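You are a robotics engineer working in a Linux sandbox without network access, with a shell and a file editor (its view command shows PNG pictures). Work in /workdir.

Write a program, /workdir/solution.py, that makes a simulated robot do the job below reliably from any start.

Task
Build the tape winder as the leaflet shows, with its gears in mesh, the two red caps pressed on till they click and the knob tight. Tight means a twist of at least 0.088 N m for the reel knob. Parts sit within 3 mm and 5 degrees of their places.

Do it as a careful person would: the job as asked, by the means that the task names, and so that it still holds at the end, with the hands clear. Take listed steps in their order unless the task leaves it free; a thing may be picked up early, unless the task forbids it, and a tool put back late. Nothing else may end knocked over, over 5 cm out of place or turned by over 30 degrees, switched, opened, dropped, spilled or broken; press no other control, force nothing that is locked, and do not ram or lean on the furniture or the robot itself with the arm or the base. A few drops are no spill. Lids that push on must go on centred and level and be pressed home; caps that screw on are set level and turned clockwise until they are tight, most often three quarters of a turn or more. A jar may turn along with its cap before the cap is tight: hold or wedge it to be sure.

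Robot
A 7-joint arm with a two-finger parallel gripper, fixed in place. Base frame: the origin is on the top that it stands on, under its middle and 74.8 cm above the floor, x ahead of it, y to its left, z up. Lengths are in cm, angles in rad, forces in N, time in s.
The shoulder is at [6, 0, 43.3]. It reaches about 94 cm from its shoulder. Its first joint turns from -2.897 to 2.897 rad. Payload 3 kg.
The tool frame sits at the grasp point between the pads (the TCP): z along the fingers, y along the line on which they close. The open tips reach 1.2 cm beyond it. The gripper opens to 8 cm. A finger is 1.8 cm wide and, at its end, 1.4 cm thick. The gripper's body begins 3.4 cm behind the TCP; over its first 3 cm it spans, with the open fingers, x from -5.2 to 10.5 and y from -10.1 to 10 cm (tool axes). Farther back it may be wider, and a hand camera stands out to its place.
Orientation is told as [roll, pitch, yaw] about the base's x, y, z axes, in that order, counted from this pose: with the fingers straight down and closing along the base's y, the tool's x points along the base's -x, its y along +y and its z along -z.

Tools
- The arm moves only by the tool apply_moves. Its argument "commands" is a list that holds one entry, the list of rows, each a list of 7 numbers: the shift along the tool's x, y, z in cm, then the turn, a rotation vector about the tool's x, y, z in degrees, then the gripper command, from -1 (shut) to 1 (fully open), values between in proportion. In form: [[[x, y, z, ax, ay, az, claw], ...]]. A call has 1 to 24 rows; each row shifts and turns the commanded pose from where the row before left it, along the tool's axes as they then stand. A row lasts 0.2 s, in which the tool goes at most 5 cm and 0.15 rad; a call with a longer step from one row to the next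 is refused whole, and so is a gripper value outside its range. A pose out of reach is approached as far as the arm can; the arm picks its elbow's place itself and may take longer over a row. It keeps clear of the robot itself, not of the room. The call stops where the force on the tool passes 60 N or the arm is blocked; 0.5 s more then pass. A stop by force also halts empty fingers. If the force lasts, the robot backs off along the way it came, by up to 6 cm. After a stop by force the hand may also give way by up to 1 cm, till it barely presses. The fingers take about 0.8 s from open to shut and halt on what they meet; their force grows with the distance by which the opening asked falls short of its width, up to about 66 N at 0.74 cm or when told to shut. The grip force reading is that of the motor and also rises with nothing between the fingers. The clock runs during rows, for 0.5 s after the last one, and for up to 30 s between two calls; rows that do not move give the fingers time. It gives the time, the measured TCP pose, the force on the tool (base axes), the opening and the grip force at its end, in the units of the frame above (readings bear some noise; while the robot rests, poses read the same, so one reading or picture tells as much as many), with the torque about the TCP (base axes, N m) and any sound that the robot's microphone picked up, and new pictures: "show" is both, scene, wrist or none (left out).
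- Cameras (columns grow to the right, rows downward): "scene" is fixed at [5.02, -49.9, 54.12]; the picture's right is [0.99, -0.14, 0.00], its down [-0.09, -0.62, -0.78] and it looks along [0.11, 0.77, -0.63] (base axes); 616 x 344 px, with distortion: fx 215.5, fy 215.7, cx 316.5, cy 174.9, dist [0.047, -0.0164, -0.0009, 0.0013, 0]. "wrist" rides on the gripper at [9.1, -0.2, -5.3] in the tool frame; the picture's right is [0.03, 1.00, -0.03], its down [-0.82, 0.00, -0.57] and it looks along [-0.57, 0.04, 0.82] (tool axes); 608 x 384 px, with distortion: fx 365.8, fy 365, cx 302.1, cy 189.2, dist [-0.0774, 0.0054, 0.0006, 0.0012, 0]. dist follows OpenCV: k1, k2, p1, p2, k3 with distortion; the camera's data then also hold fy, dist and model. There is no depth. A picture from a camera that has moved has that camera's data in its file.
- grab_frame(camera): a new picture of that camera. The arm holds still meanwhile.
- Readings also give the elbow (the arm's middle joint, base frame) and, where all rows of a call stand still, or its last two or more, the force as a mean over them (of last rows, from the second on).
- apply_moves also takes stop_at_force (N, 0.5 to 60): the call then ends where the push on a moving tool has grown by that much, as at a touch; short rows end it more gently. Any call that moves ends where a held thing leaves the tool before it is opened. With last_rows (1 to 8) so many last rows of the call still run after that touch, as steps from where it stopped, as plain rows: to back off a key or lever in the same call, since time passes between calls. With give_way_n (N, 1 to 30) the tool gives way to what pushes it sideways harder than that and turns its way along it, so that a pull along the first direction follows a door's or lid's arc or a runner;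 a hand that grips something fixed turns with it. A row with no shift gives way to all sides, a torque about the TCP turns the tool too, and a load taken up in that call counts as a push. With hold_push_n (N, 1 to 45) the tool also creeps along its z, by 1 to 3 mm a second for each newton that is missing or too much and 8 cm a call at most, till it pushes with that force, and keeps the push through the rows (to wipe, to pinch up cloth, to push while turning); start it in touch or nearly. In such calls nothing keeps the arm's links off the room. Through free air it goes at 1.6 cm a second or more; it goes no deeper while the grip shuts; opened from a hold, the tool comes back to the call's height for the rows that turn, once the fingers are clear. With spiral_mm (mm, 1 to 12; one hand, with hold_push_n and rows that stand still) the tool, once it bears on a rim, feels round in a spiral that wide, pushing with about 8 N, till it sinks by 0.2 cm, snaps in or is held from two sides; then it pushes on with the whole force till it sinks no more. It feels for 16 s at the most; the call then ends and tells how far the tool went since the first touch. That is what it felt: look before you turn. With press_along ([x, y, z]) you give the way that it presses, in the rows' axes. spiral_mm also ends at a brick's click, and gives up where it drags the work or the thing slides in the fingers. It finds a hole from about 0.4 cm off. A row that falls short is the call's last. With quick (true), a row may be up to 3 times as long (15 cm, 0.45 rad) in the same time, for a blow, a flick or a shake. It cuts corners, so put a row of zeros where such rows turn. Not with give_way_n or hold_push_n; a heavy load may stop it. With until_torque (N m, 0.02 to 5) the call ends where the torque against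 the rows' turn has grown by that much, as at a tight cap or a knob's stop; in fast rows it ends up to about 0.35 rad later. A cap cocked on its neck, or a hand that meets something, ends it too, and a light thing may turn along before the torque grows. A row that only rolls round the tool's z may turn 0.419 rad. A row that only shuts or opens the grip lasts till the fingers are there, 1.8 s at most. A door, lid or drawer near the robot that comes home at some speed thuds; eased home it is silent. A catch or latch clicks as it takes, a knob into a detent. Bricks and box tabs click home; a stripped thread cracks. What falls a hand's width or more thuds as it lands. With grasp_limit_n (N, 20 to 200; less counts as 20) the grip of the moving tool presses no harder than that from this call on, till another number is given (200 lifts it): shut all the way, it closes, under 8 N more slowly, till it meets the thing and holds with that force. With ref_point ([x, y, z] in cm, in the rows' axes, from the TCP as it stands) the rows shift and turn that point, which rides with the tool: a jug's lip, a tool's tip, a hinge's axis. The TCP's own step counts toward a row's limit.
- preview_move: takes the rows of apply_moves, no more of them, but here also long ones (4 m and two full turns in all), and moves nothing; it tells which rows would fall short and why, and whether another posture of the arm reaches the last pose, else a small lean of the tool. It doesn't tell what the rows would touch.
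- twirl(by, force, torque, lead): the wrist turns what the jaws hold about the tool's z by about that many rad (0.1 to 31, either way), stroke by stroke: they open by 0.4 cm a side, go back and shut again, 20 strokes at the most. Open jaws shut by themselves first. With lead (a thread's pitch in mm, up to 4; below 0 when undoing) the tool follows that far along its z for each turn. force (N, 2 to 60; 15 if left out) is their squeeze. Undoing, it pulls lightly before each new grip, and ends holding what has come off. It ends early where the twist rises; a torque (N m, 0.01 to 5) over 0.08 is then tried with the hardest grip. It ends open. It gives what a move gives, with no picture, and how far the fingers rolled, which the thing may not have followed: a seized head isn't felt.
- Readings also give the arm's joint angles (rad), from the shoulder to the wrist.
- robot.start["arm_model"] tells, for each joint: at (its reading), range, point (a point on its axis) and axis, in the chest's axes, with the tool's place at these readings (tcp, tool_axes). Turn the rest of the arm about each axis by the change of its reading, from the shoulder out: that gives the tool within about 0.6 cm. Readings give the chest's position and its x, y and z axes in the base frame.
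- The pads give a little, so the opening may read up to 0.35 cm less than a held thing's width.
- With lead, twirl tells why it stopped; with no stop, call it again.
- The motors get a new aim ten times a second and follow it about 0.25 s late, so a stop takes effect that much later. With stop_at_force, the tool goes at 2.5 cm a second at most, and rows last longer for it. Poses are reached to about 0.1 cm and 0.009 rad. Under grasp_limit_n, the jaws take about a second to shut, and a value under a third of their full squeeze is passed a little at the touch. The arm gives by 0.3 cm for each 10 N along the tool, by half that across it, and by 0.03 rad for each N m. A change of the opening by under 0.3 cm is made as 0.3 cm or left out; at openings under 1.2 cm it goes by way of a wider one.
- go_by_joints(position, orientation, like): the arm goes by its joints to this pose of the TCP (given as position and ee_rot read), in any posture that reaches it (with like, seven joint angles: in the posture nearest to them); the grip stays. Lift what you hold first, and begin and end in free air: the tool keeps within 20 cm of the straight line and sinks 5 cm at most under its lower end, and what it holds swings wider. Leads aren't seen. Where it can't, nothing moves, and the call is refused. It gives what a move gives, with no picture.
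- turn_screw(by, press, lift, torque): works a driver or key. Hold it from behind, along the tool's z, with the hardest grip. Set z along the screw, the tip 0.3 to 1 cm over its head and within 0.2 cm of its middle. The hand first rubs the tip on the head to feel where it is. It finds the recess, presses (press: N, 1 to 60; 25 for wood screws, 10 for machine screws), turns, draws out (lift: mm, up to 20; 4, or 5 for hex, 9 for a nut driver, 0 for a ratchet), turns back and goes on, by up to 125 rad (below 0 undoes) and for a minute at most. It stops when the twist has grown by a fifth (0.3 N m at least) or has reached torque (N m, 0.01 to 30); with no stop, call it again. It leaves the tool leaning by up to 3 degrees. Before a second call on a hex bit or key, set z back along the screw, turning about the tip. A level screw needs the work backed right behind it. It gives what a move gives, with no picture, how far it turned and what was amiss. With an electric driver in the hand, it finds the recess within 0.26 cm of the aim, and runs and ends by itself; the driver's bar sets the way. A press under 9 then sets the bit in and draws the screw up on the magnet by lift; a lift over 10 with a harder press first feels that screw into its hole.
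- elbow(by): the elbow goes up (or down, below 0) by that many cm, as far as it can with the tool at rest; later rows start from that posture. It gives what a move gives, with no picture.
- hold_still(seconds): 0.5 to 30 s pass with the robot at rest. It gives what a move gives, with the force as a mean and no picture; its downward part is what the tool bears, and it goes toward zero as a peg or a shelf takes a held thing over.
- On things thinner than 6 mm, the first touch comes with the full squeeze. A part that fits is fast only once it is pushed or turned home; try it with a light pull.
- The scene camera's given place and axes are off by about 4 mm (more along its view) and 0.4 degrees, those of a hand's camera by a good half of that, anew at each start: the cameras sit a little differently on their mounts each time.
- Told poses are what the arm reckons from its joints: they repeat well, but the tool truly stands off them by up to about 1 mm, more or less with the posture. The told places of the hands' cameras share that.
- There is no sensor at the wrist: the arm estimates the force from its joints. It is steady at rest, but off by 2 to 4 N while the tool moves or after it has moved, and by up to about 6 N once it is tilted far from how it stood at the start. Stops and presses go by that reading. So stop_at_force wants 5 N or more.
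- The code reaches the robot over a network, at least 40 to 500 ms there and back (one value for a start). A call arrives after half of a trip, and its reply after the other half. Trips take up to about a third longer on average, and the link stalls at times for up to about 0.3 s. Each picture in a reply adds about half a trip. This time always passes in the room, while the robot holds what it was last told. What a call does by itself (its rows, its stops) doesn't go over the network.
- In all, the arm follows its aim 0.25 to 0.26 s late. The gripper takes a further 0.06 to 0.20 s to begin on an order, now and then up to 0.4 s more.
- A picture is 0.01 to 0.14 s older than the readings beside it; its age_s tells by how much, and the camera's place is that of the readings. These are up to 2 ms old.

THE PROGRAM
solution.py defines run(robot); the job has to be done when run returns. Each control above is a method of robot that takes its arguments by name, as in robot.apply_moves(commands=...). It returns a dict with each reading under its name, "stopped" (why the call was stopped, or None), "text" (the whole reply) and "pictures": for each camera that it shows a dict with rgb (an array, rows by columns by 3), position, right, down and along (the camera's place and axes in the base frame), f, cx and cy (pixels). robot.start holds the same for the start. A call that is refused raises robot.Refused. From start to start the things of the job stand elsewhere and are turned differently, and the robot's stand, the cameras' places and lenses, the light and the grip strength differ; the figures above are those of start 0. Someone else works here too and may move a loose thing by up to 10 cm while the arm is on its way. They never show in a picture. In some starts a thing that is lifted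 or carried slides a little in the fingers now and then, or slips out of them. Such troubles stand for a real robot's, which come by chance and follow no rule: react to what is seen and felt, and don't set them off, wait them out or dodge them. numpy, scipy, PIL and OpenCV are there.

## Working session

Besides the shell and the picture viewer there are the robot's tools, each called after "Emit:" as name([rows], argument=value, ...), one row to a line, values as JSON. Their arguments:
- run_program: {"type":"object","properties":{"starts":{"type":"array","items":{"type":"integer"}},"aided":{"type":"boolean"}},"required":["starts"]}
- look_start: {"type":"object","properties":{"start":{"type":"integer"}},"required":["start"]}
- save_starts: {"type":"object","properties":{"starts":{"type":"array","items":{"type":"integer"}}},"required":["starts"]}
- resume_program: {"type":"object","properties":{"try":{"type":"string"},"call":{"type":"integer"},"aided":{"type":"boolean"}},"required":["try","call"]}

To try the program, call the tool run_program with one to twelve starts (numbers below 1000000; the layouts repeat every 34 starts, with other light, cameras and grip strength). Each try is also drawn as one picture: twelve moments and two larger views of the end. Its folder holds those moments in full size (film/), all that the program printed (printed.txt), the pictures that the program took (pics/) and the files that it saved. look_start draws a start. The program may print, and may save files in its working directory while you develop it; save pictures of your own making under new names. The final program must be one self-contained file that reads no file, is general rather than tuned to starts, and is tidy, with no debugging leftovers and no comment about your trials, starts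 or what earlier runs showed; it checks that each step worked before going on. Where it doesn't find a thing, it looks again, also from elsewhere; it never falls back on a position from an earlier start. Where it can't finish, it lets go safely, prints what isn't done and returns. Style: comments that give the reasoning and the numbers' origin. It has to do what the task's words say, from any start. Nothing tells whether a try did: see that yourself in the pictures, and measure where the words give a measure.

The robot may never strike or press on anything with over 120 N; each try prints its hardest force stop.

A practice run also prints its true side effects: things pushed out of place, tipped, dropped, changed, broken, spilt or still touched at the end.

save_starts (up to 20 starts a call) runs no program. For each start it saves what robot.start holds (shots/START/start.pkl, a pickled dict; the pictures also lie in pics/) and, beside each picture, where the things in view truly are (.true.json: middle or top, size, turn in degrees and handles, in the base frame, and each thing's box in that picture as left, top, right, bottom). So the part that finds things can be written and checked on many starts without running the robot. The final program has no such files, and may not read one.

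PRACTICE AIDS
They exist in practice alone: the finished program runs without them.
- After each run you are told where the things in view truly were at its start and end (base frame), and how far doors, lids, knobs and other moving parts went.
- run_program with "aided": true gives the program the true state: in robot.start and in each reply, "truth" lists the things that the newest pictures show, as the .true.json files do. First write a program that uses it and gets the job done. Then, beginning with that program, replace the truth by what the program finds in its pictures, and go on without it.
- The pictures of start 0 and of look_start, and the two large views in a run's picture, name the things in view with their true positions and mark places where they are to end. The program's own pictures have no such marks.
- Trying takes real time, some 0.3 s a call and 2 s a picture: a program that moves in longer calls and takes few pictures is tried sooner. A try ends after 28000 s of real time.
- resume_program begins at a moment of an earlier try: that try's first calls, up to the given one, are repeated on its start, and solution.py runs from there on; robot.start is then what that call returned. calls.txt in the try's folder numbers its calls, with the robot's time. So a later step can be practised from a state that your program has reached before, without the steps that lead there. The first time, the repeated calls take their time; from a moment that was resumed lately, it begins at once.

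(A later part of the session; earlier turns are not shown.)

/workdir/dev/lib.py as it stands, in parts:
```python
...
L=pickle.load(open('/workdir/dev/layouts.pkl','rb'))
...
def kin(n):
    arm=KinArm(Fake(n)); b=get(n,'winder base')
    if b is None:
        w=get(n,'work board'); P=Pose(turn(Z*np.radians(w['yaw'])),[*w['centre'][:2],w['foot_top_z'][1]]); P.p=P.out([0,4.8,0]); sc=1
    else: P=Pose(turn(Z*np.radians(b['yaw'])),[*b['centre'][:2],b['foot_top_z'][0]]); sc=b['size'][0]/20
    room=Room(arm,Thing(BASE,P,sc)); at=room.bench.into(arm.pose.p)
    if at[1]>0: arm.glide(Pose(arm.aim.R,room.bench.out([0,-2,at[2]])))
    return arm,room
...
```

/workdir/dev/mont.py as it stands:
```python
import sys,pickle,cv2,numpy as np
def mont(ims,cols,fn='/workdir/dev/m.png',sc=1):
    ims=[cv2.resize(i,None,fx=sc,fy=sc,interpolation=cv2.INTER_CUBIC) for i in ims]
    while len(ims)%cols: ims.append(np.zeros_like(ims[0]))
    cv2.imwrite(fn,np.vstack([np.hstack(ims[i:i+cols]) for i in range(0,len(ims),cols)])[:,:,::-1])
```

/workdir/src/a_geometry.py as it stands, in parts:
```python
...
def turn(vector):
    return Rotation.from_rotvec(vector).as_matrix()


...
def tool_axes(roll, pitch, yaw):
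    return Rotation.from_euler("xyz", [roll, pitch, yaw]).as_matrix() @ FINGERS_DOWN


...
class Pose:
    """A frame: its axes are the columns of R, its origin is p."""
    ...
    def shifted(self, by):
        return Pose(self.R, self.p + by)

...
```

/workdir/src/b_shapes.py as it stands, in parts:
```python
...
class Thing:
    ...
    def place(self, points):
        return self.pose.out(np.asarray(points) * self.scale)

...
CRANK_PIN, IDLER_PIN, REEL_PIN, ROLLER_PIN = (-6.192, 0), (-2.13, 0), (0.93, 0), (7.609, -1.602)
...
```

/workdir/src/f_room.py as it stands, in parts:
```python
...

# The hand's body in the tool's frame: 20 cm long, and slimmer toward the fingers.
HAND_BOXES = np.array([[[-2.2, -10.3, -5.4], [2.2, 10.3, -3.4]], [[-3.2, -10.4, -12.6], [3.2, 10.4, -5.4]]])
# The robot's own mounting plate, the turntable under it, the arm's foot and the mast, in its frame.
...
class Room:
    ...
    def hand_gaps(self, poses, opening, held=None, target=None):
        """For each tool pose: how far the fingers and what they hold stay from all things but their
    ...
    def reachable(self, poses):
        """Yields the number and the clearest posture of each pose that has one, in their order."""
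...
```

```bash
cd /workdir; cat src/h_*.py; cat dev/lib.py
```

```text
# ---------------------------------------------------------------------------------------------
# The job
# ---------------------------------------------------------------------------------------------

TOUCH = 7           # N; the force reading is off by up to 4 N while the arm moves
GRIP = 40           # N; ample for these light, solid parts
OVERVIEW = ((0, 2), (-17, 2), (-17, -12), (2, -12), (21, -12), (21, 2))     # in the base's frame


@dataclass
class Grasp:
    tool: Pose
    width: float
    lean: float         # of the fingers against the part's axis
    opening: float = 0


def grasps(kind, part):
    """Tool poses that take a part by its grip, the fingers along its axis or leaning."""
    found = []
    for bearing in np.radians(kind.flats) if kind.flats else np.radians(range(0, 360, 15)) - part.pose.yaw:
        for lean in (0, 0.2, -0.2, 0.4, -0.35, 0.6, 0.8):
            height = kind.tips * part.scale + TIP * np.cos(lean) + 0.9 * abs(np.sin(lean))
            found.append(Grasp(part.pose @ Pose(tool_axes(0, lean, bearing - np.pi / 2), Z * height),
                               kind.width * part.scale, lean))
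    return found


class Builder:
    def __init__(self, robot):
        self.robot, self.arm = robot, Arm(robot)
        self.room = self.finder = None
        self.surveys = 0

    # Getting to know the bench

    def find_base(self):
        arm = self.arm
        _, pose = spot_base(View(self.robot.start["pictures"]["scene"]))
        room = self.room = Room(arm, Thing(BASE, pose, 1.0))
        _, back, height = room.bench.into(arm.pose.p)
        if back > 0:        # out from between the leaflet and the shelves
            arm.glide(Pose(arm.aim.R, room.bench.out([0, -2, height])))
        views = self.overview()
        for spin, slant in ((150, 0.5), (90, 0.8), (60, 0.2), (0, 0.6), (-20, 0.1), (-80, 0.5)):
            views.append(room.look_at(room.bench.out(3 * Z), 21, pose.yaw + np.radians(spin), slant, 2))
        room.base = calibrate(room.base, views, (24, 20, 16, 13, 10, 8) + COARSE_TO_FINE)
        log("base", room.base.pose.p, np.degrees(room.base.pose.yaw), room.base.scale, np.array([support(room.base, v) for v in views]))  #DBG
        room.board, board_colour = measure_board(views, room.bench)
        clarity, leaflet = measure_leaflet(views, room.bench)
        if clarity > 0.15:
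            room.leaflet, room.leaflet_width = leaflet, 51.0
        log("leaflet", clarity, leaflet.p)  #DBG
        self.finder = Finder(room, board_colour)
        self.finder.take_stock(views)

    def overview(self):
        """Pictures of the whole bench, from somewhat other places each time."""
        room = self.room
        swung, farther = ((0, 0), (-0.7, 3), (0.5, 6))[self.surveys % 3]
        self.surveys += 1
        self.arm.jaws(8)
        return [room.look_at(room.bench.out([u, v, 0]), 30 + farther, room.bench.yaw + np.pi / 2 + swung, 0.35, 3)
                for u, v in OVERVIEW]

    def side_look(self):
        """A picture from about above the fingers' place. The hand is only shifted, not turned: what
        is measured from such a pair of pictures holds for the camera wherever that truly sits."""
        here, room = self.arm.aim, self.room
        ahead = unit(np.cross(here.R[:, 1], Z))
        room.go_to_first([here.shifted(x * ahead + y * np.cross(Z, ahead) + rise * Z)
                          for x, y in ((6, 0), (4, 4), (4, -4), (0, 5), (0, -5), (-4, 0)) for rise in (0, 2, 4, 6)])
        return self.arm.look()

    # Taking a part

    def choose_grasp(self, step, part, liked):
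        """The clear grasp that is most like the tool axes `liked`, and the arm's posture for it. One
        from which the part can go straight on to its spindle comes first."""
        room, options = self.room, grasps(step.kind, part)
        poses, ranked = [grasp.tool for grasp in options], []
        for spare in (1.4, 0.6):
            opening = options[0].width + spare
            for grasp, (fingers, floor, body) in zip(options, room.hand_gaps(poses, opening, target=part).T):
                if fingers > 0.1 and floor > 0.05 and body > 0.4:
                    cost = (20 * abs(grasp.lean) + grasp.tool.angle_to(Pose(liked)) - spare
                            - 3 * min(fingers, 0.6) - 2 * min(body, 1.6))
                    ranked.append((cost, Grasp(grasp.tool, grasp.width, grasp.lean, opening)))
        ranked = [grasp for _, grasp in sorted(ranked, key=lambda t: t[0])]
        for k, joints in room.reachable([grasp.tool for grasp in ranked]):
            return ranked[k], joints
        raise Trouble("the fingers can't get at it")

    def approach(self, step):
        """Goes over the step's part and measures it. Gives the part, a grasp and its posture."""
        arm, room, kind = self.arm, self.room, step.kind
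        if all(known is not kind for known, _ in room.loose):
            self.finder.take_stock(self.overview())
        numbers = [k for k, (known, _) in enumerate(room.loose) if known is kind]
        if not numbers:
            raise Trouble("it is nowhere to be seen")
        number = min(numbers, key=lambda k: norm(room.loose[k][1].middle - room.base.middle))
        part = room.loose[number][1]
        outward = part.middle - SHOULDER
        grasp, joints = self.choose_grasp(step, part, tool_axes(0, 0, np.arctan2(outward[1], outward[0]) + 0.3))
        for _ in range(3):
            arm.jaws(grasp.opening)
            if not room.travel(room.raised(grasp.tool, 5.5), joints):
                raise Trouble("there is no free way to it")
            views = [arm.look(), self.side_look()]
            rating, found = self.finder.search(kind, views, part.middle)
            log("  close", rating, found.middle, found.middle - part.middle, np.degrees(found.pose.tilt), "lean", grasp.lean); show(views, [found])  #DBG
            if rating < CONVINCING:
                del room.loose[number]
                raise Trouble("it no longer lies where it was seen")
            part = found
            room.loose[number] = kind, part
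            grasp, joints = self.choose_grasp(step, part, arm.aim.R)
            if grasp.tool.angle_to(arm.aim) < 0.3:
                break
        return part, grasp, joints

    def take(self, step):
        """Picks the step's part up and gives the grasp."""
        arm, room = self.arm, self.room
        part, grasp, joints = self.approach(step)
        closing = grasp.tool.R[:, 1]
        up = unit(Z - closing * closing[2])      # the way in runs along the pads
        arm.jaws(grasp.opening)
        above = grasp.tool.shifted(up * (part.cloud[:, 2].max() + TIP + 1.0 - grasp.tool.p[2]))
        if not (room.travel(above, joints) and arm.ease(grasp.tool.shifted(0.5 * up), 2, stop_at_force=TOUCH)):
            room.loose = [entry for entry in room.loose if entry[1] is not part]
            raise Trouble("the fingers didn't get down round it")
        if not arm.ease(grasp.tool, 1, stop_at_force=TOUCH):
            arm.glide(arm.aim.shifted(0.1 * up))
        arm.jaws(0, grasp_limit_n=GRIP)
        room.loose = [entry for entry in room.loose if entry[1] is not part]
        log("  grip", grasp.tool.into(arm.pose.p), arm.opening - grasp.width, arm.reply["wrist_force"])  #DBG
        if abs(arm.opening + 0.1 - grasp.width) > 0.35:
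            raise Trouble("the fingers didn't close on it")
        held = arm.pose.inv() @ part.pose
        room.held = part.at(held.shifted(-Y * held.p[1]))       # the pads centre it
        return grasp

    def put_down(self):
        """Stands the held part on a free spot of the board, where it is easy to take."""
        arm, room = self.arm, self.room
        spots = room.bench.out(grid(np.arange(-24, 25, 2), np.arange(-14, 4, 2), 0)).reshape(-1, 3)
        cloud = np.vstack([thing.cloud for thing in room.things])
        free = norm((spots[:, None] - cloud)[..., :2]).min(1) * (room.floor_gaps(spots + Z) > 0.9)
        merit = (np.minimum(free, 7) - 0.03 * norm(spots - arm.pose.p)
                 - 0.3 * np.maximum(abs(norm((spots - SHOULDER)[:, :2]) - 50) - 14, 0))
        level = turn(np.cross(room.held.pose.R[:, 2], -Z))
        poses = [Pose(turn(Z * yaw), spot + Z) @ room.held.pose.inv()
                 for spot in spots[np.argsort(-merit)[:4]] for yaw in np.radians(range(0, 360, 20))]
        room.go_to_first(sorted(poses, key=arm.aim.angle_to), 0.5)
        arm.glide(arm.aim.shifted(-1.15 * Z), 0.7, stop_at_force=TOUCH)
        return self.let_go()

    def let_go(self):
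        """Opens the fingers a little and lifts them off. Gives the part as it was left."""
        arm, room = self.arm, self.room
        part = room.held and room.held.at(arm.pose @ room.held.pose)
        arm.jaws(arm.opening + 0.9)
        room.held = None
        arm.glide(room.raised(arm.aim.shifted(2.5 * Z), 5.5), 6)
        return part

    # Putting it on

    def seat(self, step, base):
        """Where the step's part is to be. Keyed parts and the idler go by how the gears stand."""
        spin = 0.0
        gears = [wrap(self.room.mounted[gear].pose.yaw - base.pose.yaw, np.pi / 2)
                 for gear in STEPS[:2] if gear in self.room.mounted]
        if step.kind is IDLER:
            # A gap has to face each neighbour's tooth, and turns against it by the ratio of their teeth.
            spin = (np.pi - np.angle(np.exp(20j * gears[0]) + np.exp(12j * gears[1]))) / 12
        elif step.kind in (CRANK, LOWER_FLANGE):
            spin = gears[step.kind is LOWER_FLANGE]
        return Pose(turn(Z * (base.pose.yaw + spin)), base.place([*step.pin, step.seat]))

    def go_over(self, step):
        """Carries the part over its spindle. Gives by how much it is spun against its seat, which a
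        part that looks the same again may be."""
        arm, room, kind = self.arm, self.room, step.kind
        seat, grip = self.seat(step, room.base), room.held.pose.inv()
        spins = np.radians(np.arange(0, 360, kind.period or 15))
        if not kind.period:
            spins = spins - np.arctan2(-grip.R[0, 1], grip.R[1, 1])
        # Across the row of spindles the hand has the most room.
        liked = Pose(tool_axes(0, 0, room.base.pose.yaw + 0.05))
        spins = sorted((Pose(turn(Z * spin)) for spin in spins), key=lambda spin: liked.angle_to(seat @ spin @ grip))
        gaps = room.hand_gaps([seat @ spin @ grip for spin in spins], arm.opening + 0.9)
        log("  mount gaps", gaps[:, 0])  #DBG
        spins = [spin for spin, (fingers, _, body) in zip(spins, gaps.T) if fingers > -0.1 and body > -0.3]
        rise = (PIN_TOPS[step.pin] - step.seat) * room.base.scale + 1.2
        for k, joints in room.reachable([seat @ spin @ grip for spin in spins]):
            if room.travel((seat @ spins[k] @ grip).shifted(rise * Z), joints):
                return spins[k]
        raise Trouble("it can't be brought to its spindle as it is held")

    def measure_held(self, view):
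        """Finds how the part now sits between the fingers."""
        room = self.room
        expected = room.held.at(view.tool @ room.held.pose)
        part = fit(expected, [view], (0.05, 0.1, 0.05, 0.005, 0.03, 0.05), (9,) + COARSE_TO_FINE, axes=view.tool.R)
        log("  held", support(part, view), (part.middle - expected.middle) @ view.tool.R, np.degrees(turn_vector(part.pose.R @ expected.pose.R.T) @ view.tool.R), view.opening)  #DBG
        room.held = part.at(view.tool.inv() @ part.pose)

    def measure_base(self, views):
        """The base as the camera sees it with the hand turned as it is; also brings up to date how
        the gears stand."""
        room = self.room
        base = fit(room.base, views, (0.1, 0.1, 0.1, 0.002, 0.002, 0.004), (5,) + FINE, room.mounted.values())
        log("  base", base.pose.p - room.base.pose.p, np.degrees(turn_vector(base.pose.R @ room.base.pose.R.T)), [round(support(base, v, room.mounted.values()), 2) for v in views])  #DBG
        for step in STEPS[:2]:
            if step in room.mounted:
                others = [base] + [thing for other, thing in room.mounted.items() if other is not step]
                gear = room.mounted[step]
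                gear = gear.at(Pose(gear.pose.R, base.place([*step.pin, step.seat])))
                room.mounted[step] = fit(gear, views, (0.03, 0.03, 0.03, 0.005, 0.005, 0.1), others=others)
                log("  gear", np.degrees(wrap(room.mounted[step].pose.yaw - base.pose.yaw, np.pi / 2)), [round(support(room.mounted[step], v, others), 2) for v in views])  #DBG
        return base

    def lower(self, step, goal):
        """Lowers the held part till its foot is at the goal. Where it catches on the way, it is
        lifted a little and tried again beside that place or turned a little."""
        arm, room = self.arm, self.room
        grip = room.held.pose.inv()
        # Caps stop on their snap bead, and the knob on the start of its thread.
        short = {CAP: 0.3, KNOB: 0.62}.get(step.kind, 0.12) * room.base.scale
        tip = (PIN_TOPS[step.pin] - step.seat) * room.base.scale

        def offset():
            return arm.pose.out(room.held.pose.p) - goal.p

        for rise in (0.6, 0.2, 0.45, 0.2, 0.45, 0.2):
            arm.ease((goal @ grip).shifted(Z * (tip + rise)), 2, stop_at_force=TOUCH)
            log("  over", offset() - Z * tip)  #DBG
            if rise < 0.3 and norm(offset()[:2]) < 0.035:
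                break
        tries = [(0, 0, 0)] + [(0.045 * np.sqrt(k), 2.4 * k, 0.04 * (-1) ** k * ((k + 1) // 2 % 4)) for k in range(1, 15)]
        for radius, bearing, spin in tries:
            beside = goal @ Pose(turn(Z * spin * bool(step.kind.period)), turn(Z * bearing) @ X * radius) @ grip
            if radius:
                arm.glide(beside.shifted(Z * (offset()[2] + 0.25)), 1)
            free = arm.ease(beside.shifted(-0.2 * Z), 0.75, stop_at_force=TOUCH)
            log("  down", free, offset(), arm.reply["wrist_force"], arm.opening)  #DBG
            if offset()[2] < short:
                return
        raise Trouble("it doesn't go down on its spindle")

    def press_cap(self, step, goal):
        """Presses on the cap with the shut fingertips till it clicks."""
        arm = self.arm
        top = goal.p + Z * (CAP.shape.height * self.room.base.scale + TIP)
        arm.jaws(0)
        arm.ease(Pose(arm.aim.R, top + 0.8 * Z), 3)
        arm.ease(Pose(arm.aim.R, top - 0.3 * Z), 0.75, stop_at_force=TOUCH)
        # The arm yields 3 mm for each 10 N, and a push fit takes 42 N at the most.
        for _ in range(9):
            log("  press", arm.pose.p - top, arm.reply["wrist_force"], arm.sounds.split())  #DBG
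            if "snap" in arm.sounds or abs(arm.reply["wrist_force"][2]) > 49:
                break
            arm.glide(arm.aim.shifted(-0.2 * Z), 0.5)
        arm.glide(Pose(arm.aim.R, top + 2 * Z), 4)
        if "snap" not in arm.sounds:
            raise Trouble("it didn't click")

    def tighten(self, goal):
        arm = self.arm
        for _ in range(8):
            arm.note(self.robot.twirl(by=12.6, force=20, torque=0.12, lead=1.0))
            arm.aim = arm.pose
            log("  twirl", arm.pose.out(self.room.held.pose.p) - goal.p, arm.reply["text"])  #DBG
            if arm.reply["stopped"]:
                return

    def check(self, step, goal):
        """Sees that the part sits on its seat, and notes it as mounted."""
        room = self.room
        view, others = self.arm.look(), [room.base, *room.mounted.values()]
        part = fit(Thing(step.kind.shape, goal, room.base.scale), [view], (0.02, 0.02, 0.3, 0.05, 0.05, 0.05),
                   others=others)
        log("  check", support(part, view, others), part.pose.p - goal.p, np.degrees(part.pose.tilt)); show([view], [part], others)  #DBG
        room.mounted[step] = part

    def mount(self, step):
        arm, room = self.arm, self.room
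        while self.take(step).lean:
            room.loose.append((step.kind, self.put_down()))
        spin = self.go_over(step)
        above, posture = arm.aim, arm.joints
        views = [self.side_look()]
        room.travel(above, posture)
        views.append(arm.look())
        self.measure_held(views[1])
        for view in views:
            view.held = room.held.at(view.tool @ room.held.pose)
        base = self.measure_base(views)
        show(views[:1], [base], room.mounted.values()); show(views[1:], [base, views[1].held], room.mounted.values())  #DBG
        goal = self.seat(step, base) @ spin
        arm.sounds = ""
        self.lower(step, goal)
        if step.kind is KNOB:
            self.tighten(goal)
        self.let_go()
        if step.kind is CAP:
            self.press_cap(step, goal)
        self.check(step, goal)

    def build(self):
        self.find_base()
        for step in STEPS:
            for _ in range(3):
                log(step.kind.name)  #DBG
                try:
                    self.mount(step)
                    break
                except Trouble as trouble:
                    print(f"{step.kind.name}: {trouble}")
                    if self.room.held:
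                        return
                    self.let_go()
            else:
                return


def run(robot):
    Builder(robot).build()
import glob,pickle,time,sys
for _f in sorted(glob.glob('/workdir/src/[a-z]_*.py')): exec(compile(open(_f).read(),_f,'exec'))
from mont import mont
def log(*a): print(*a)
def show(*a): pass
np.set_printoptions(precision=2,suppress=True,linewidth=170)
class Fake:
    class Refused(Exception): pass
    def __init__(s,n): s.start=pickle.load(open(f'/workdir/shots/{n if n<36 else n%34}/start.pkl','rb'))
L=pickle.load(open('/workdir/dev/layouts.pkl','rb'))
def get(s,n): return next((t for t in L[s%34].values() if t['name']==n),None)
class KinArm(Arm):
    log=False
    def glide(s,goal,speed=0,**k):
        (q,),(ok,)=s.linkage.postures([goal],near=s.joints)
        if s.log and norm(goal.p-s.aim.p)>0: print('glide',goal.p,ok)
        if ok: s.joints=q; s.aim=s.pose=goal
        return ok
    def swing(s,goal,q):
        if s.log: print('swing',goal.p,q)
        s.joints=q; s.aim=s.pose=goal; return True
    def look(s): return None
    def jaws(s,o,**k): s.opening=o
def kin(n):
    arm=KinArm(Fake(n)); b=get(n,'winder base')
    if b is None:
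        w=get(n,'work board'); P=Pose(turn(Z*np.radians(w['yaw'])),[*w['centre'][:2],w['foot_top_z'][1]]); P.p=P.out([0,4.8,0]); sc=1
    else: P=Pose(turn(Z*np.radians(b['yaw'])),[*b['centre'][:2],b['foot_top_z'][0]]); sc=b['size'][0]/20
    room=Room(arm,Thing(BASE,P,sc)); at=room.bench.into(arm.pose.p)
    if at[1]>0: arm.glide(Pose(arm.aim.R,room.bench.out([0,-2,at[2]])))
    return arm,room
def load(run):
    S=pickle.load(open(f'/workdir/runs/{run}/shots.pkl','rb')); m=Pose(); V=[]
    for s in S:
        if s['rgb'].ndim<3: s['rgb']=cv2.imdecode(s['rgb'],1)
        v=View(s,m,Pose(*s['tool']),s['w']); v.tag=s['tag']; v.truth=s['truth']; v.raw=s; V.append(v)
    return V
def overlay(v,things,k=2,others=(),col=(255,0,255)):
    im=cv2.resize(v.rgb,None,fx=k,fy=k,interpolation=cv2.INTER_CUBIC)
    for t in things:
        for x,y in (v.project(t.seen_edges(v,others)[0])+.5)*k-.5: im[int(round(y)),int(round(x))]=col
    return im
def crop(v,t,k=3,size=110,others=()):
    im=overlay(v,[t],k,others,(0,255,0)); c=(v.project(t.middle)+.5)*k
    return cv2.getRectSubPix(im,(size*k,size*k),(float(round(c[0]))+.5,float(round(c[1]))+.5))
NAMES={'large gear':LARGE_GEAR,'idler gear':IDLER,'reel gear':REEL_GEAR,'crank':CRANK,'lower flange':LOWER_FLANGE,'label tape coil':COIL,'upper flange':UPPER_FLANGE,'guide roller':ROLLER,'spindle cap':CAP,'reel knob':KNOB}
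def truths(V,sc):
    D={}
    for v in V:
        for t in v.truth or []:
            if t['name'] in NAMES and not any(k[0]==t['name'] and norm(np.array(k[1])-t['centre'])<1 for k in D): D[t['name'],tuple(t['centre'])]=t
    out=[]
    for t in D.values():
        k=NAMES[t['name']]; P=Pose(turn(Z*np.radians(t['yaw'])),t['centre']); P.p=P.out(-k.shape.middle*sc)
        out.append((k,Thing(k.shape,P,sc),t))
    return sorted(out,key=lambda o:KINDS.index(o[0]))
def calibrated(r):
    V=load(r); R,p,s,mR,mp=pickle.load(open('/workdir/dev/calib.pkl','rb'))[r]; V[0].mount.R,V[0].mount.p=mR,mp
    return V,Thing(BASE,Pose(R,p),s)
RUNS=list(pickle.load(open('/workdir/dev/calib.pkl','rb')))
```

```bash
cd /workdir; ls runs/012_start6 runs/012_start6/film runs/012_start0 | head -120; grep -v -e stock -e 'as was asked' runs/012_start6/log.txt | uniq | cut -c1-170 | sed -n 1,90p
```

```text
runs/012_start0:
calls.txt
film
film.png
log.txt
o000.png
o001.png
o002.png
o003.png
o004.png
o005.png
o006.png
o007.png
o008.png
o009.png
o010.png
o011.png
o012.png
o013.png
o014.png
o015.png
o016.png
o017.png
o018.png
o019.png
o020.png
o021.png
o022.png
o023.png
o024.png
o025.png
o026.png
o027.png
o028.png
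o029.png
o030.png
o031.png
o032.png
o033.png
pics
printed.txt
shots.pkl
solution.py

runs/012_start6:
calls.txt
film
film.png
log.txt
o000.png
o001.png
o002.png
o003.png
o004.png
o005.png
o006.png
o007.png
o008.png
o009.png
o010.png
o011.png
o012.png
o013.png
o014.png
o015.png
pics
printed.txt
shots.pkl
solution.py

runs/012_start6/film:
00_0s.png
01_20s.png
02_32s.png
03_66s.png
04_85s.png
05_110s.png
06_131s.png
07_149s.png
08_175s.png
09_209s.png
10_233s.png
11_266s.png
[26] base [53.78 15.08  0.54] 1.324 1.075 [0.59 0.63 0.49 0.56 0.54 0.61 0.57 0.58 0.63 0.57 0.63 0.62]
[26] leaflet 0.244 [ 2.85 19.01 -0.82]
[26] large gear
[31]   close 0.000 [37.39 17.33  2.32] [ 0.13 -0.17 -0.08] 0.060 lean 0
[33] large gear
[52]   close 0.636 [30.75 19.13  2.31] [-0.    0.04 -0.06] 0.238 lean 0
[58]   grip [0.01 0.01 0.02] -0.025 [ 0.  -0.3  2.9]
[58]   mount gaps [0.76 2.94 2.94]
[65]   held 0.639 [ 0.02  0.   -0.04] [ 0.03  0.14 -0.  ] 1.480
[65]   base [ 0.06 -0.01 -0.07] [-0.06 -0.15 -0.07] [0.67 0.43]
[66]   over [ 0.02 -0.03  0.57]
[67]   over [ 0.06 -0.01  0.27]
[68]   over [-0.06 -0.    0.42]
[69]   over [ 0.04 -0.03  0.18]
[70]   over [-0.01  0.01  0.41]
[71]   over [0.03 0.01 0.24]
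[73]   down False [0.   0.01 0.07] [-0.9 -1.5  1.5] 1.480
[76]   check 0.649 [-0.01  0.01  0.08] 0.100
[76] reel gear
[83]   close 0.539 [68.79 11.92  2.67] [-0.01 -0.01 -0.02] 0.140 lean 0
[89]   grip [-0.07  0.02  0.01] -0.025 [-1.4 -2.3  2.1]
[89]   mount gaps [0.76 2.99 0.8 ]
[95]   held 0.539 [-0.1  -0.03  0.05] [ 0.08  0.55 -0.13] 1.480
[95]   base [ 0.04 -0.02 -0.03] [-0.06 -0.16  0.02] [0.61 0.65]
[95]   gear -0.141 [0.   0.87]
[96]   over [-0.01  0.07  0.52]
[97]   over [ 0.03 -0.05  0.21]
[98]   over [-0.1  -0.02  0.44]
[99]   over [ 0.06 -0.01  0.24]
[100]   over [-0.05  0.04  0.44]
[101]   over [ 0.03 -0.06  0.22]
[103]   down False [ 0.1   0.   -0.05] [-0.7 -2.4  1.3] 1.480
[106]   check 0.517 [0.01 0.   0.03] 0.399
[106] idler gear
[113]   close 0.755 [38.16  1.44  1.02] [ 0.02 -0.01 -0.04] 0.124 lean 0
[119]   grip [ 0.    0.05 -0.01] -0.066 [0.5 1.2 0.5]
[119]   mount gaps [1.02 0.4  0.21]
[130]   held 0.691 [ 0.02  0.02 -0.06] [ 0.08 -0.12  0.04] 3.590
[130]   base [ 0.04  0.01 -0.03] [ 0.07 -0.15 -0.04] [0.59 0.5 ]
[130]   gear -0.087 [0.   0.65]
[130]   gear -0.086 [0.48 0.58]
[131]   over [ 0.03 -0.04  0.65]
[132]   over [-0.09  0.02  0.14]
[133]   over [ 0.03 -0.01  0.45]
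[134]   over [ 0.01 -0.01  0.21]
[135]   down False [-0.02 -0.    0.88] [ 0.6 -0.4  1.9] 3.590
[137]   down False [ 0.03 -0.01  0.9 ] [-0.1 -0.5  0.5] 3.590
[139]   down False [ 0.02 -0.03  0.88] [ 0.7 -1.9  2.1] 3.590
[141]   down False [0.05 0.01 0.93] [-0.7 -2.4 -0.4] 3.590
[143]   down False [-0.03  0.04  0.88] [ 0.3 -0.1  3.3] 3.590
[145]   down False [ 0.03 -0.01  0.88] [-1.1 -1.5  1.4] 3.590
[147]   down False [-0.03  0.01  0.91] [ 1.3 -1.6  2.1] 3.590
[149]   down False [-0.04 -0.04  0.93] [-0.4 -1.   0.5] 3.590
[151]   down False [ 0.03 -0.    0.95] [-1.6 -1.2 -1. ] 3.590
[153]   down False [-0.03  0.03  0.9 ] [-1.3 -1.7  1.7] 3.590
[155]   down False [ 0.04 -0.04  0.87] [ 0.3  0.1 -1.1] 3.590
[157]   down False [0.02 0.04 0.92] [-1.  -2.3  0.1] 3.590
[159]   down False [-0.01 -0.02  0.91] [-1.6  0.6  0. ] 3.590
[161]   down False [ 0.02 -0.01  0.9 ] [-0.8 -1.3  2.3] 3.590
[163]   down False [-0.01  0.1   1.11] [-1.3 -1.1  1.2] 3.590
[163] real 425.896 cpu 53.278
```

```bash
cd /workdir; python3 -c "
import cv2,numpy as np
a=cv2.imread('runs/012_start6/film/11_266s.png'); print(a.shape)
b=cv2.imread('runs/012_start6/film.png'); print(b.shape)
"; cat runs/012_start6/printed.txt | cut -c1-400 | tail -30
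```

```text
(400, 640, 3)
(1000, 1280, 3)
large gear: it no longer lies where it was seen
idler gear: it doesn't go down on its spindle
```

View /workdir/runs/012_start6/film.png

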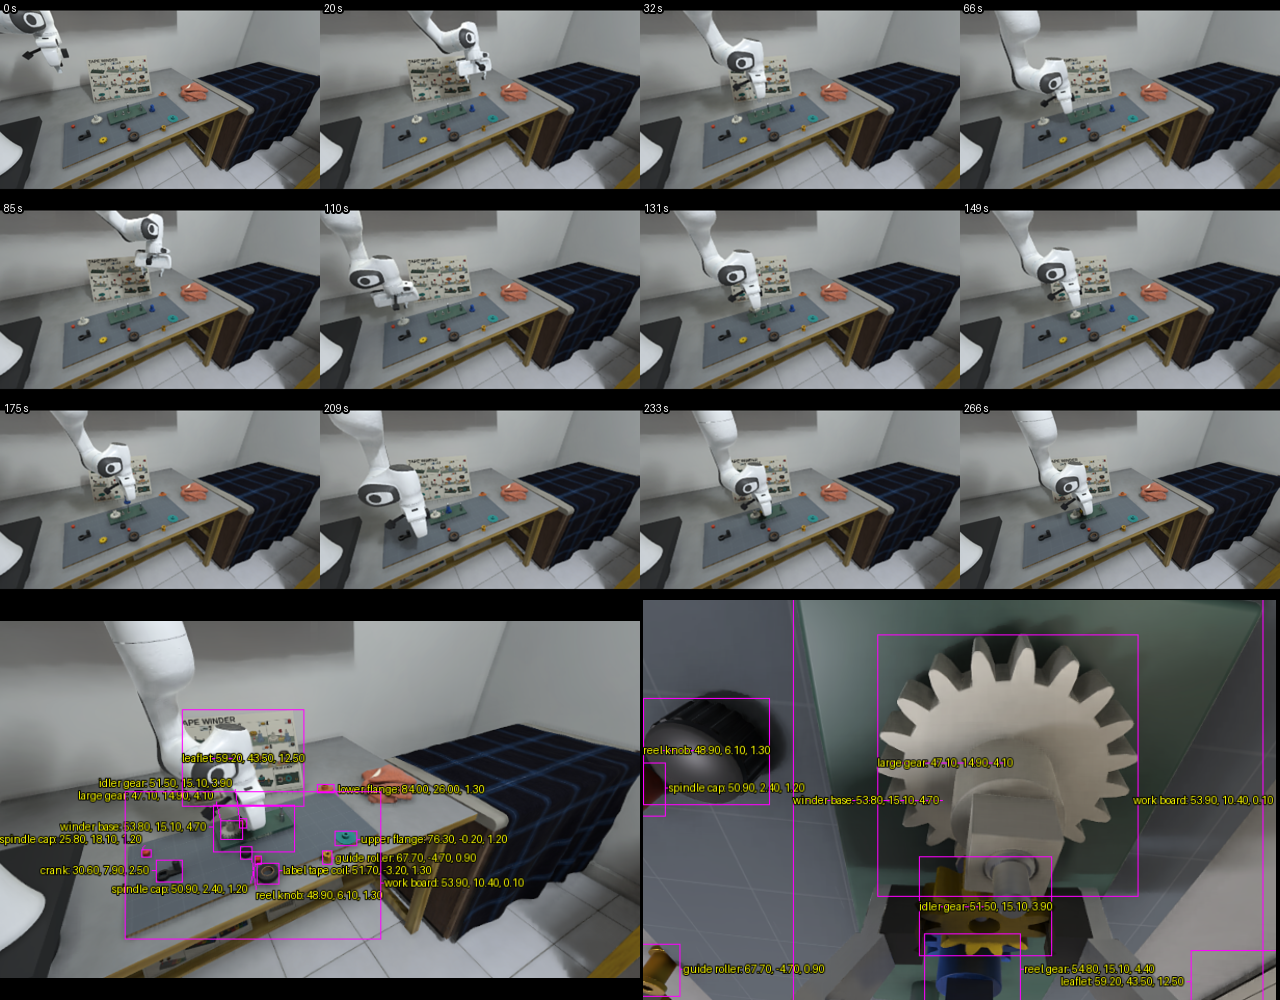

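```bash
cd /workdir; python3 -c "
import cv2,numpy as np
def c(f,x,y,w=200,h=200):
    a=cv2.imread('runs/012_start6/film/'+f); return cv2.resize(a[y:y+h,x:x+w],None,fx=3,fy=3,interpolation=cv2.INTER_CUBIC)
cv2.imwrite('dev/m.png',np.vstack([np.hstack([c('00_0s.png',0,0),c('09_209s.png',130,100)]),np.hstack([c('01_20s.png',230,30),c('11_266s.png',160,80)])]))
"; grep -v -e stock -e 'as was asked' runs/012_start0/log.txt | uniq | cut -c1-150 | grep -e '] base' -e down -e press -e '] [a-z]' | head -50
```

```text
[25] base [51.54 20.19  0.08] 14.236 0.956 [0.6  0.66 0.63 0.62 0.63 0.65 0.62 0.66 0.66 0.67 0.63 0.64]
[25] leaflet 0.257 [ 4.24 13.73 -0.82]
[25] large gear
[50]   down False [0.05 0.04 0.03] [-1.8  1.2  0.9] 1.290
[53] reel gear
[80]   down False [0.03 0.04 0.01] [-1.4  0.5 -0.2] 1.320
[83] idler gear
[116]   down False [ 0.02 -0.    0.07] [-0.6  1.  -0.3] 3.170
[119] red cap
[148]   down False [0.04 0.04 0.2 ] [-1.9  0.1  1. ] 1.350
[153]   press [0.05 0.01 0.28] [-2.5  0.8  1.6] []
[154]   press [0.05 0.01 0.27] [-3.9  0.2  5.9] []
[155]   press [0.05 0.02 0.25] [-5.9 -0.7 11.3] []
[156]   press [0.05 0.03 0.23] [-5.5 -1.4 15.8] []
[157]   press [0.05 0.04 0.18] [-8.2 -1.6 19.5] ['snap']
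[159] guide roller
[181]   down False [-0.02 -0.    2.49] [-1.2  1.7 -1.6] 2.050
[183]   down False [-0.04  0.01  2.52] [-1.6 -0.6 -0.2] 2.050
[185]   down False [-0.01 -0.01  2.53] [-2.4  0.3 -0.1] 2.050
[187]   down False [ 0.   -0.    2.54] [-1.9  0.6 -0.2] 2.050
[189]   down False [-0.06  0.01  0.05] [-2.9 -0.3  0.3] 2.050
[192] crank
[235]   down False [ 0.04 -0.01  0.05] [-2.3  1.2  0.8] 2.480
[238] red cap
[254] real 651.206 cpu 45.282
```

View /workdir/dev/m.png

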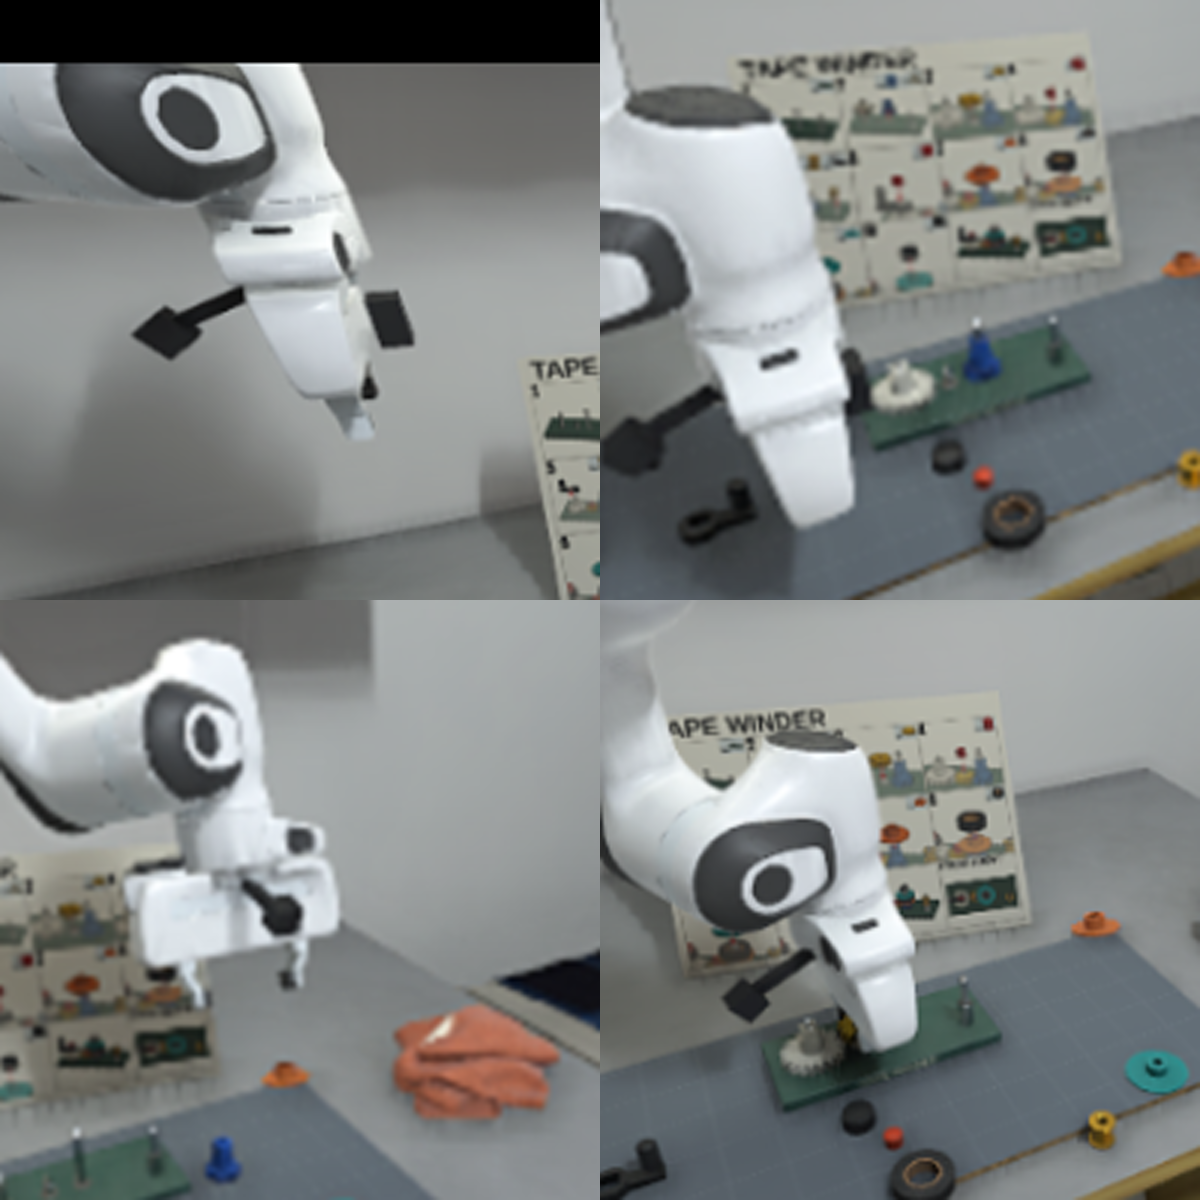

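```bash
cd /workdir; python3 - <<'E'
import re
def sub(f,a,b):
    s=open(f).read(); assert s.count(a)==1,(f,a,s.count(a)); open(f,'w').write(s.replace(a,b))
sub('src/f_room.py','''# The hand's body in the tool's frame: 20 cm long, and slimmer toward the fingers.
HAND_BOXES = np.array([[[-2.2, -10.3, -5.4], [2.2, 10.3, -3.4]], [[-3.2, -10.4, -12.6], [3.2, 10.4, -5.4]]])''',
'''# The hand's body in the tool's frame: 20 cm long, slimmer toward the fingers, with a block on its back.
HAND_BOXES = np.array([[[-2.2, -10.3, -5.4], [2.2, 10.3, -3.4]], [[-3.2, -10.4, -12.6], [3.2, 10.4, -5.4]],
                       [[-5.3, -3.0, -9.0], [-2.2, 3.0, -3.9]]])''')
E
cat > dev/ed.py <<'E'
def sub(f,a,b):
    import glob; f,=glob.glob('/workdir/src/%s_*.py'%f) if len(f)==1 else [f]
    s=open(f).read(); assert s.count(a)==1,(f,a,s.count(a)); open(f,'w').write(s.replace(a,b))
def func(f,name,new):
    """replace a def (method or function) by new text"""
    import ast,glob; f,=glob.glob('/workdir/src/%s_*.py'%f); s=open(f).read(); L=s.split('\n')
    n,=[n for n in ast.walk(ast.parse(s)) if isinstance(n,(ast.FunctionDef,ast.ClassDef)) and n.name==name]
    a=min([n.lineno]+[d.lineno for d in n.decorator_list])
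    L[a-1:n.end_lineno]=new.strip('\n').split('\n') if new else []; open(f,'w').write('\n'.join(L))
E
cd dev; cat > t7.py <<'E'
from lib import *
for n in range(34):
    arm,room=kin(n)
    if n==0: print(arm.linkage.range)
    P=Pose(tool_axes(0,0,room.base.pose.yaw+np.pi),room.base.place([*IDLER_PIN,1.78])+1.2*Z)
    out=[]
    for d in (-0.26,0,0.26):
        Q=Pose(turn(Z*d)@P.R,P.p); r=list(room.reachable([Q,Q.shifted(4*Z)]))
        out.append([round(q[6],2) for _,q in r])
    print(n,round(room.base.scale,2),out,room.hand_gaps([P,Pose(turn(Z*np.pi)@P.R,P.p)],4.3)[2])
E
python3 t7.py; nproc
```

```text
[[-2.86  2.86]
 [-1.73  1.73]
 [-2.86  2.86]
 [ 0.1   3.04]
 [-2.86  2.86]
 [-0.58  3.12]
 [-3.65  2.08]]
0 0.96 [[np.float64(-2.61), np.float64(-2.57)], [np.float64(-2.87), np.float64(-2.83)], [np.float64(-3.13), np.float64(-3.09)]] [ 0.35 -0.57]
1 1.02 [[np.float64(-2.5), np.float64(-2.47)], [np.float64(-2.76), np.float64(-2.73)], [np.float64(-3.02), np.float64(-2.99)]] [ 0.44 -0.93]
2 1 [[np.float64(-2.5), np.float64(-2.69)], [np.float64(-2.76), np.float64(-2.95)], [np.float64(-3.02), np.float64(-3.21)]] [ 0.47 -0.84]
3 0.93 [[np.float64(-2.92), np.float64(-2.07)], [np.float64(-3.18), np.float64(-2.33)], [np.float64(-3.44), np.float64(-2.59)]] [ 0.27 -0.39]
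4 0.97 [[np.float64(-2.72), np.float64(-1.97)], [np.float64(-2.98), np.float64(-2.22)], [np.float64(-3.24), np.float64(-2.48)]] [ 0.38 -0.63]
5 1.01 [[np.float64(-2.6), np.float64(-2.54)], [np.float64(-2.86), np.float64(-2.8)], [np.float64(-3.12), np.float64(-3.06)]] [ 0.44 -0.87]
6 1.08 [[np.float64(-2.48), np.float64(-2.44)], [np.float64(-2.74), np.float64(-2.7)], [np.float64(-3.0), np.float64(-2.96)]] [ 0.1  -1.32]
7 0.96 [[np.float64(-2.68), np.float64(-2.61)], [np.float64(-2.94), np.float64(-2.87)], [np.float64(-3.2), np.float64(-3.13)]] [ 0.35 -0.57]
8 1.04 [[np.float64(-2.55), np.float64(-2.54)], [np.float64(-2.81), np.float64(-2.8)], [np.float64(-3.07), np.float64(-3.06)]] [ 0.22 -1.08]
9 0.97 [[np.float64(-2.64), np.float64(-2.83)], [np.float64(-2.9), np.float64(-3.09)], [np.float64(-3.16), np.float64(-3.34)]] [ 0.38 -0.63]
10 0.94 [[np.float64(-2.65), np.float64(-2.59)], [np.float64(-2.91), np.float64(-2.85)], [np.float64(-3.17), np.float64(-3.11)]] [ 0.32 -0.51]
11 1.03 [[np.float64(-2.62), np.float64(-2.59)], [np.float64(-2.88), np.float64(-2.85)], [np.float64(-3.14), np.float64(-3.11)]] [ 0.45 -1.05]
12 1.01 [[np.float64(-2.48), np.float64(-2.65)], [np.float64(-2.74), np.float64(-2.9)], [np.float64(-3.0), np.float64(-3.16)]] [ 0.48 -0.87]
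13 1.05 [[np.float64(-2.49), np.float64(-2.44)], [np.float64(-2.75), np.float64(-2.7)], [np.float64(-3.01), np.float64(-2.96)]] [ 0.36 -1.14]
14 0.99 [[np.float64(-2.4), np.float64(-2.36)], [np.float64(-2.66), np.float64(-2.62)], [np.float64(-2.92), np.float64(-2.89)]] [ 0.46 -0.81]
15 1.04 [[np.float64(-2.6), np.float64(-2.58)], [np.float64(-2.87), np.float64(-2.84)], [np.float64(-3.13), np.float64(-3.1)]] [ 0.3  -1.08]
16 1.04 [[np.float64(-2.53), np.float64(-2.52)], [np.float64(-2.79), np.float64(-2.78)], [np.float64(-3.05), np.float64(-3.04)]] [ 0.42 -1.08]
17 1.03 [[np.float64(-2.68), np.float64(-2.61)], [np.float64(-2.94), np.float64(-2.87)], [np.float64(-3.2), np.float64(-3.13)]] [ 0.48 -1.02]
18 1.03 [[np.float64(-2.55), np.float64(-2.72)], [np.float64(-2.81), np.float64(-2.98)], [np.float64(-3.07), np.float64(-3.24)]] [ 0.48 -1.02]
19 0.97 [[np.float64(-2.49), np.float64(-2.44)], [np.float64(-2.75), np.float64(-2.7)], [np.float64(-3.01), np.float64(-2.96)]] [ 0.39 -0.66]
20 1.06 [[np.float64(-2.52), np.float64(-2.63)], [np.float64(-2.78), np.float64(-2.89)], [np.float64(-3.04), np.float64(-3.15)]] [ 0.21 -1.2 ]
21 1.0 [[np.float64(-1.9), np.float64(-2.01)], [np.float64(-2.16), np.float64(-2.27)], [np.float64(-2.42), np.float64(-2.53)]] [ 0.47 -0.84]
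22 0.93 [[np.float64(-2.08), np.float64(-2.17)], [np.float64(-2.34), np.float64(-2.43)], [np.float64(-2.6), np.float64(-2.69)]] [ 0.3  -0.45]
23 1.01 [[np.float64(-2.53), np.float64(-2.51)], [np.float64(-2.79), np.float64(-2.77)], [np.float64(-3.05), np.float64(-3.03)]] [ 0.5 -0.9]
24 1 [[np.float64(-2.42), np.float64(-2.42)], [np.float64(-2.68), np.float64(-2.68)], [np.float64(-2.94), np.float64(-2.94)]] [ 0.47 -0.84]
25 0.93 [[np.float64(-2.55), np.float64(-2.49)], [np.float64(-2.81), np.float64(-2.75)], [np.float64(-3.07), np.float64(-3.01)]] [ 0.27 -0.39]
26 0.99 [[np.float64(-2.54), np.float64(-2.53)], [np.float64(-2.8), np.float64(-2.79)], [np.float64(-3.06), np.float64(-3.05)]] [ 0.44 -0.78]
27 0.93 [[np.float64(-2.62), np.float64(-2.56)], [np.float64(-2.88), np.float64(-2.82)], [np.float64(-3.14), np.float64(-3.08)]] [ 0.3  -0.45]
28 0.96 [[np.float64(-2.53), np.float64(-2.48)], [np.float64(-2.79), np.float64(-2.74)], [np.float64(-3.05), np.float64(-3.0)]] [ 0.35 -0.57]
29 1.02 [[np.float64(-2.45), np.float64(-2.62)], [np.float64(-2.71), np.float64(-2.88)], [np.float64(-2.97), np.float64(-3.14)]] [ 0.38 -0.99]
30 0.94 [[np.float64(-2.01), np.float64(-2.13)], [np.float64(-2.27), np.float64(-2.38)], [np.float64(-2.53), np.float64(-2.64)]] [ 0.31 -0.48]
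31 0.93 [[np.float64(-1.94), np.float64(-2.64)], [np.float64(-2.2), np.float64(-2.9)], [np.float64(-2.46), np.float64(-3.16)]] [ 0.27 -0.39]
32 1.07 [[np.float64(-2.07), np.float64(-2.19)], [np.float64(-2.33), np.float64(-2.45)], [np.float64(-2.59), np.float64(-2.71)]] [ 0.03 -1.29]
33 1.02 [[np.float64(-2.61), np.float64(-2.52)], [np.float64(-2.87), np.float64(-2.78)], [np.float64(-3.13), np.float64(-3.04)]] [ 0.32 -0.96]
2
```

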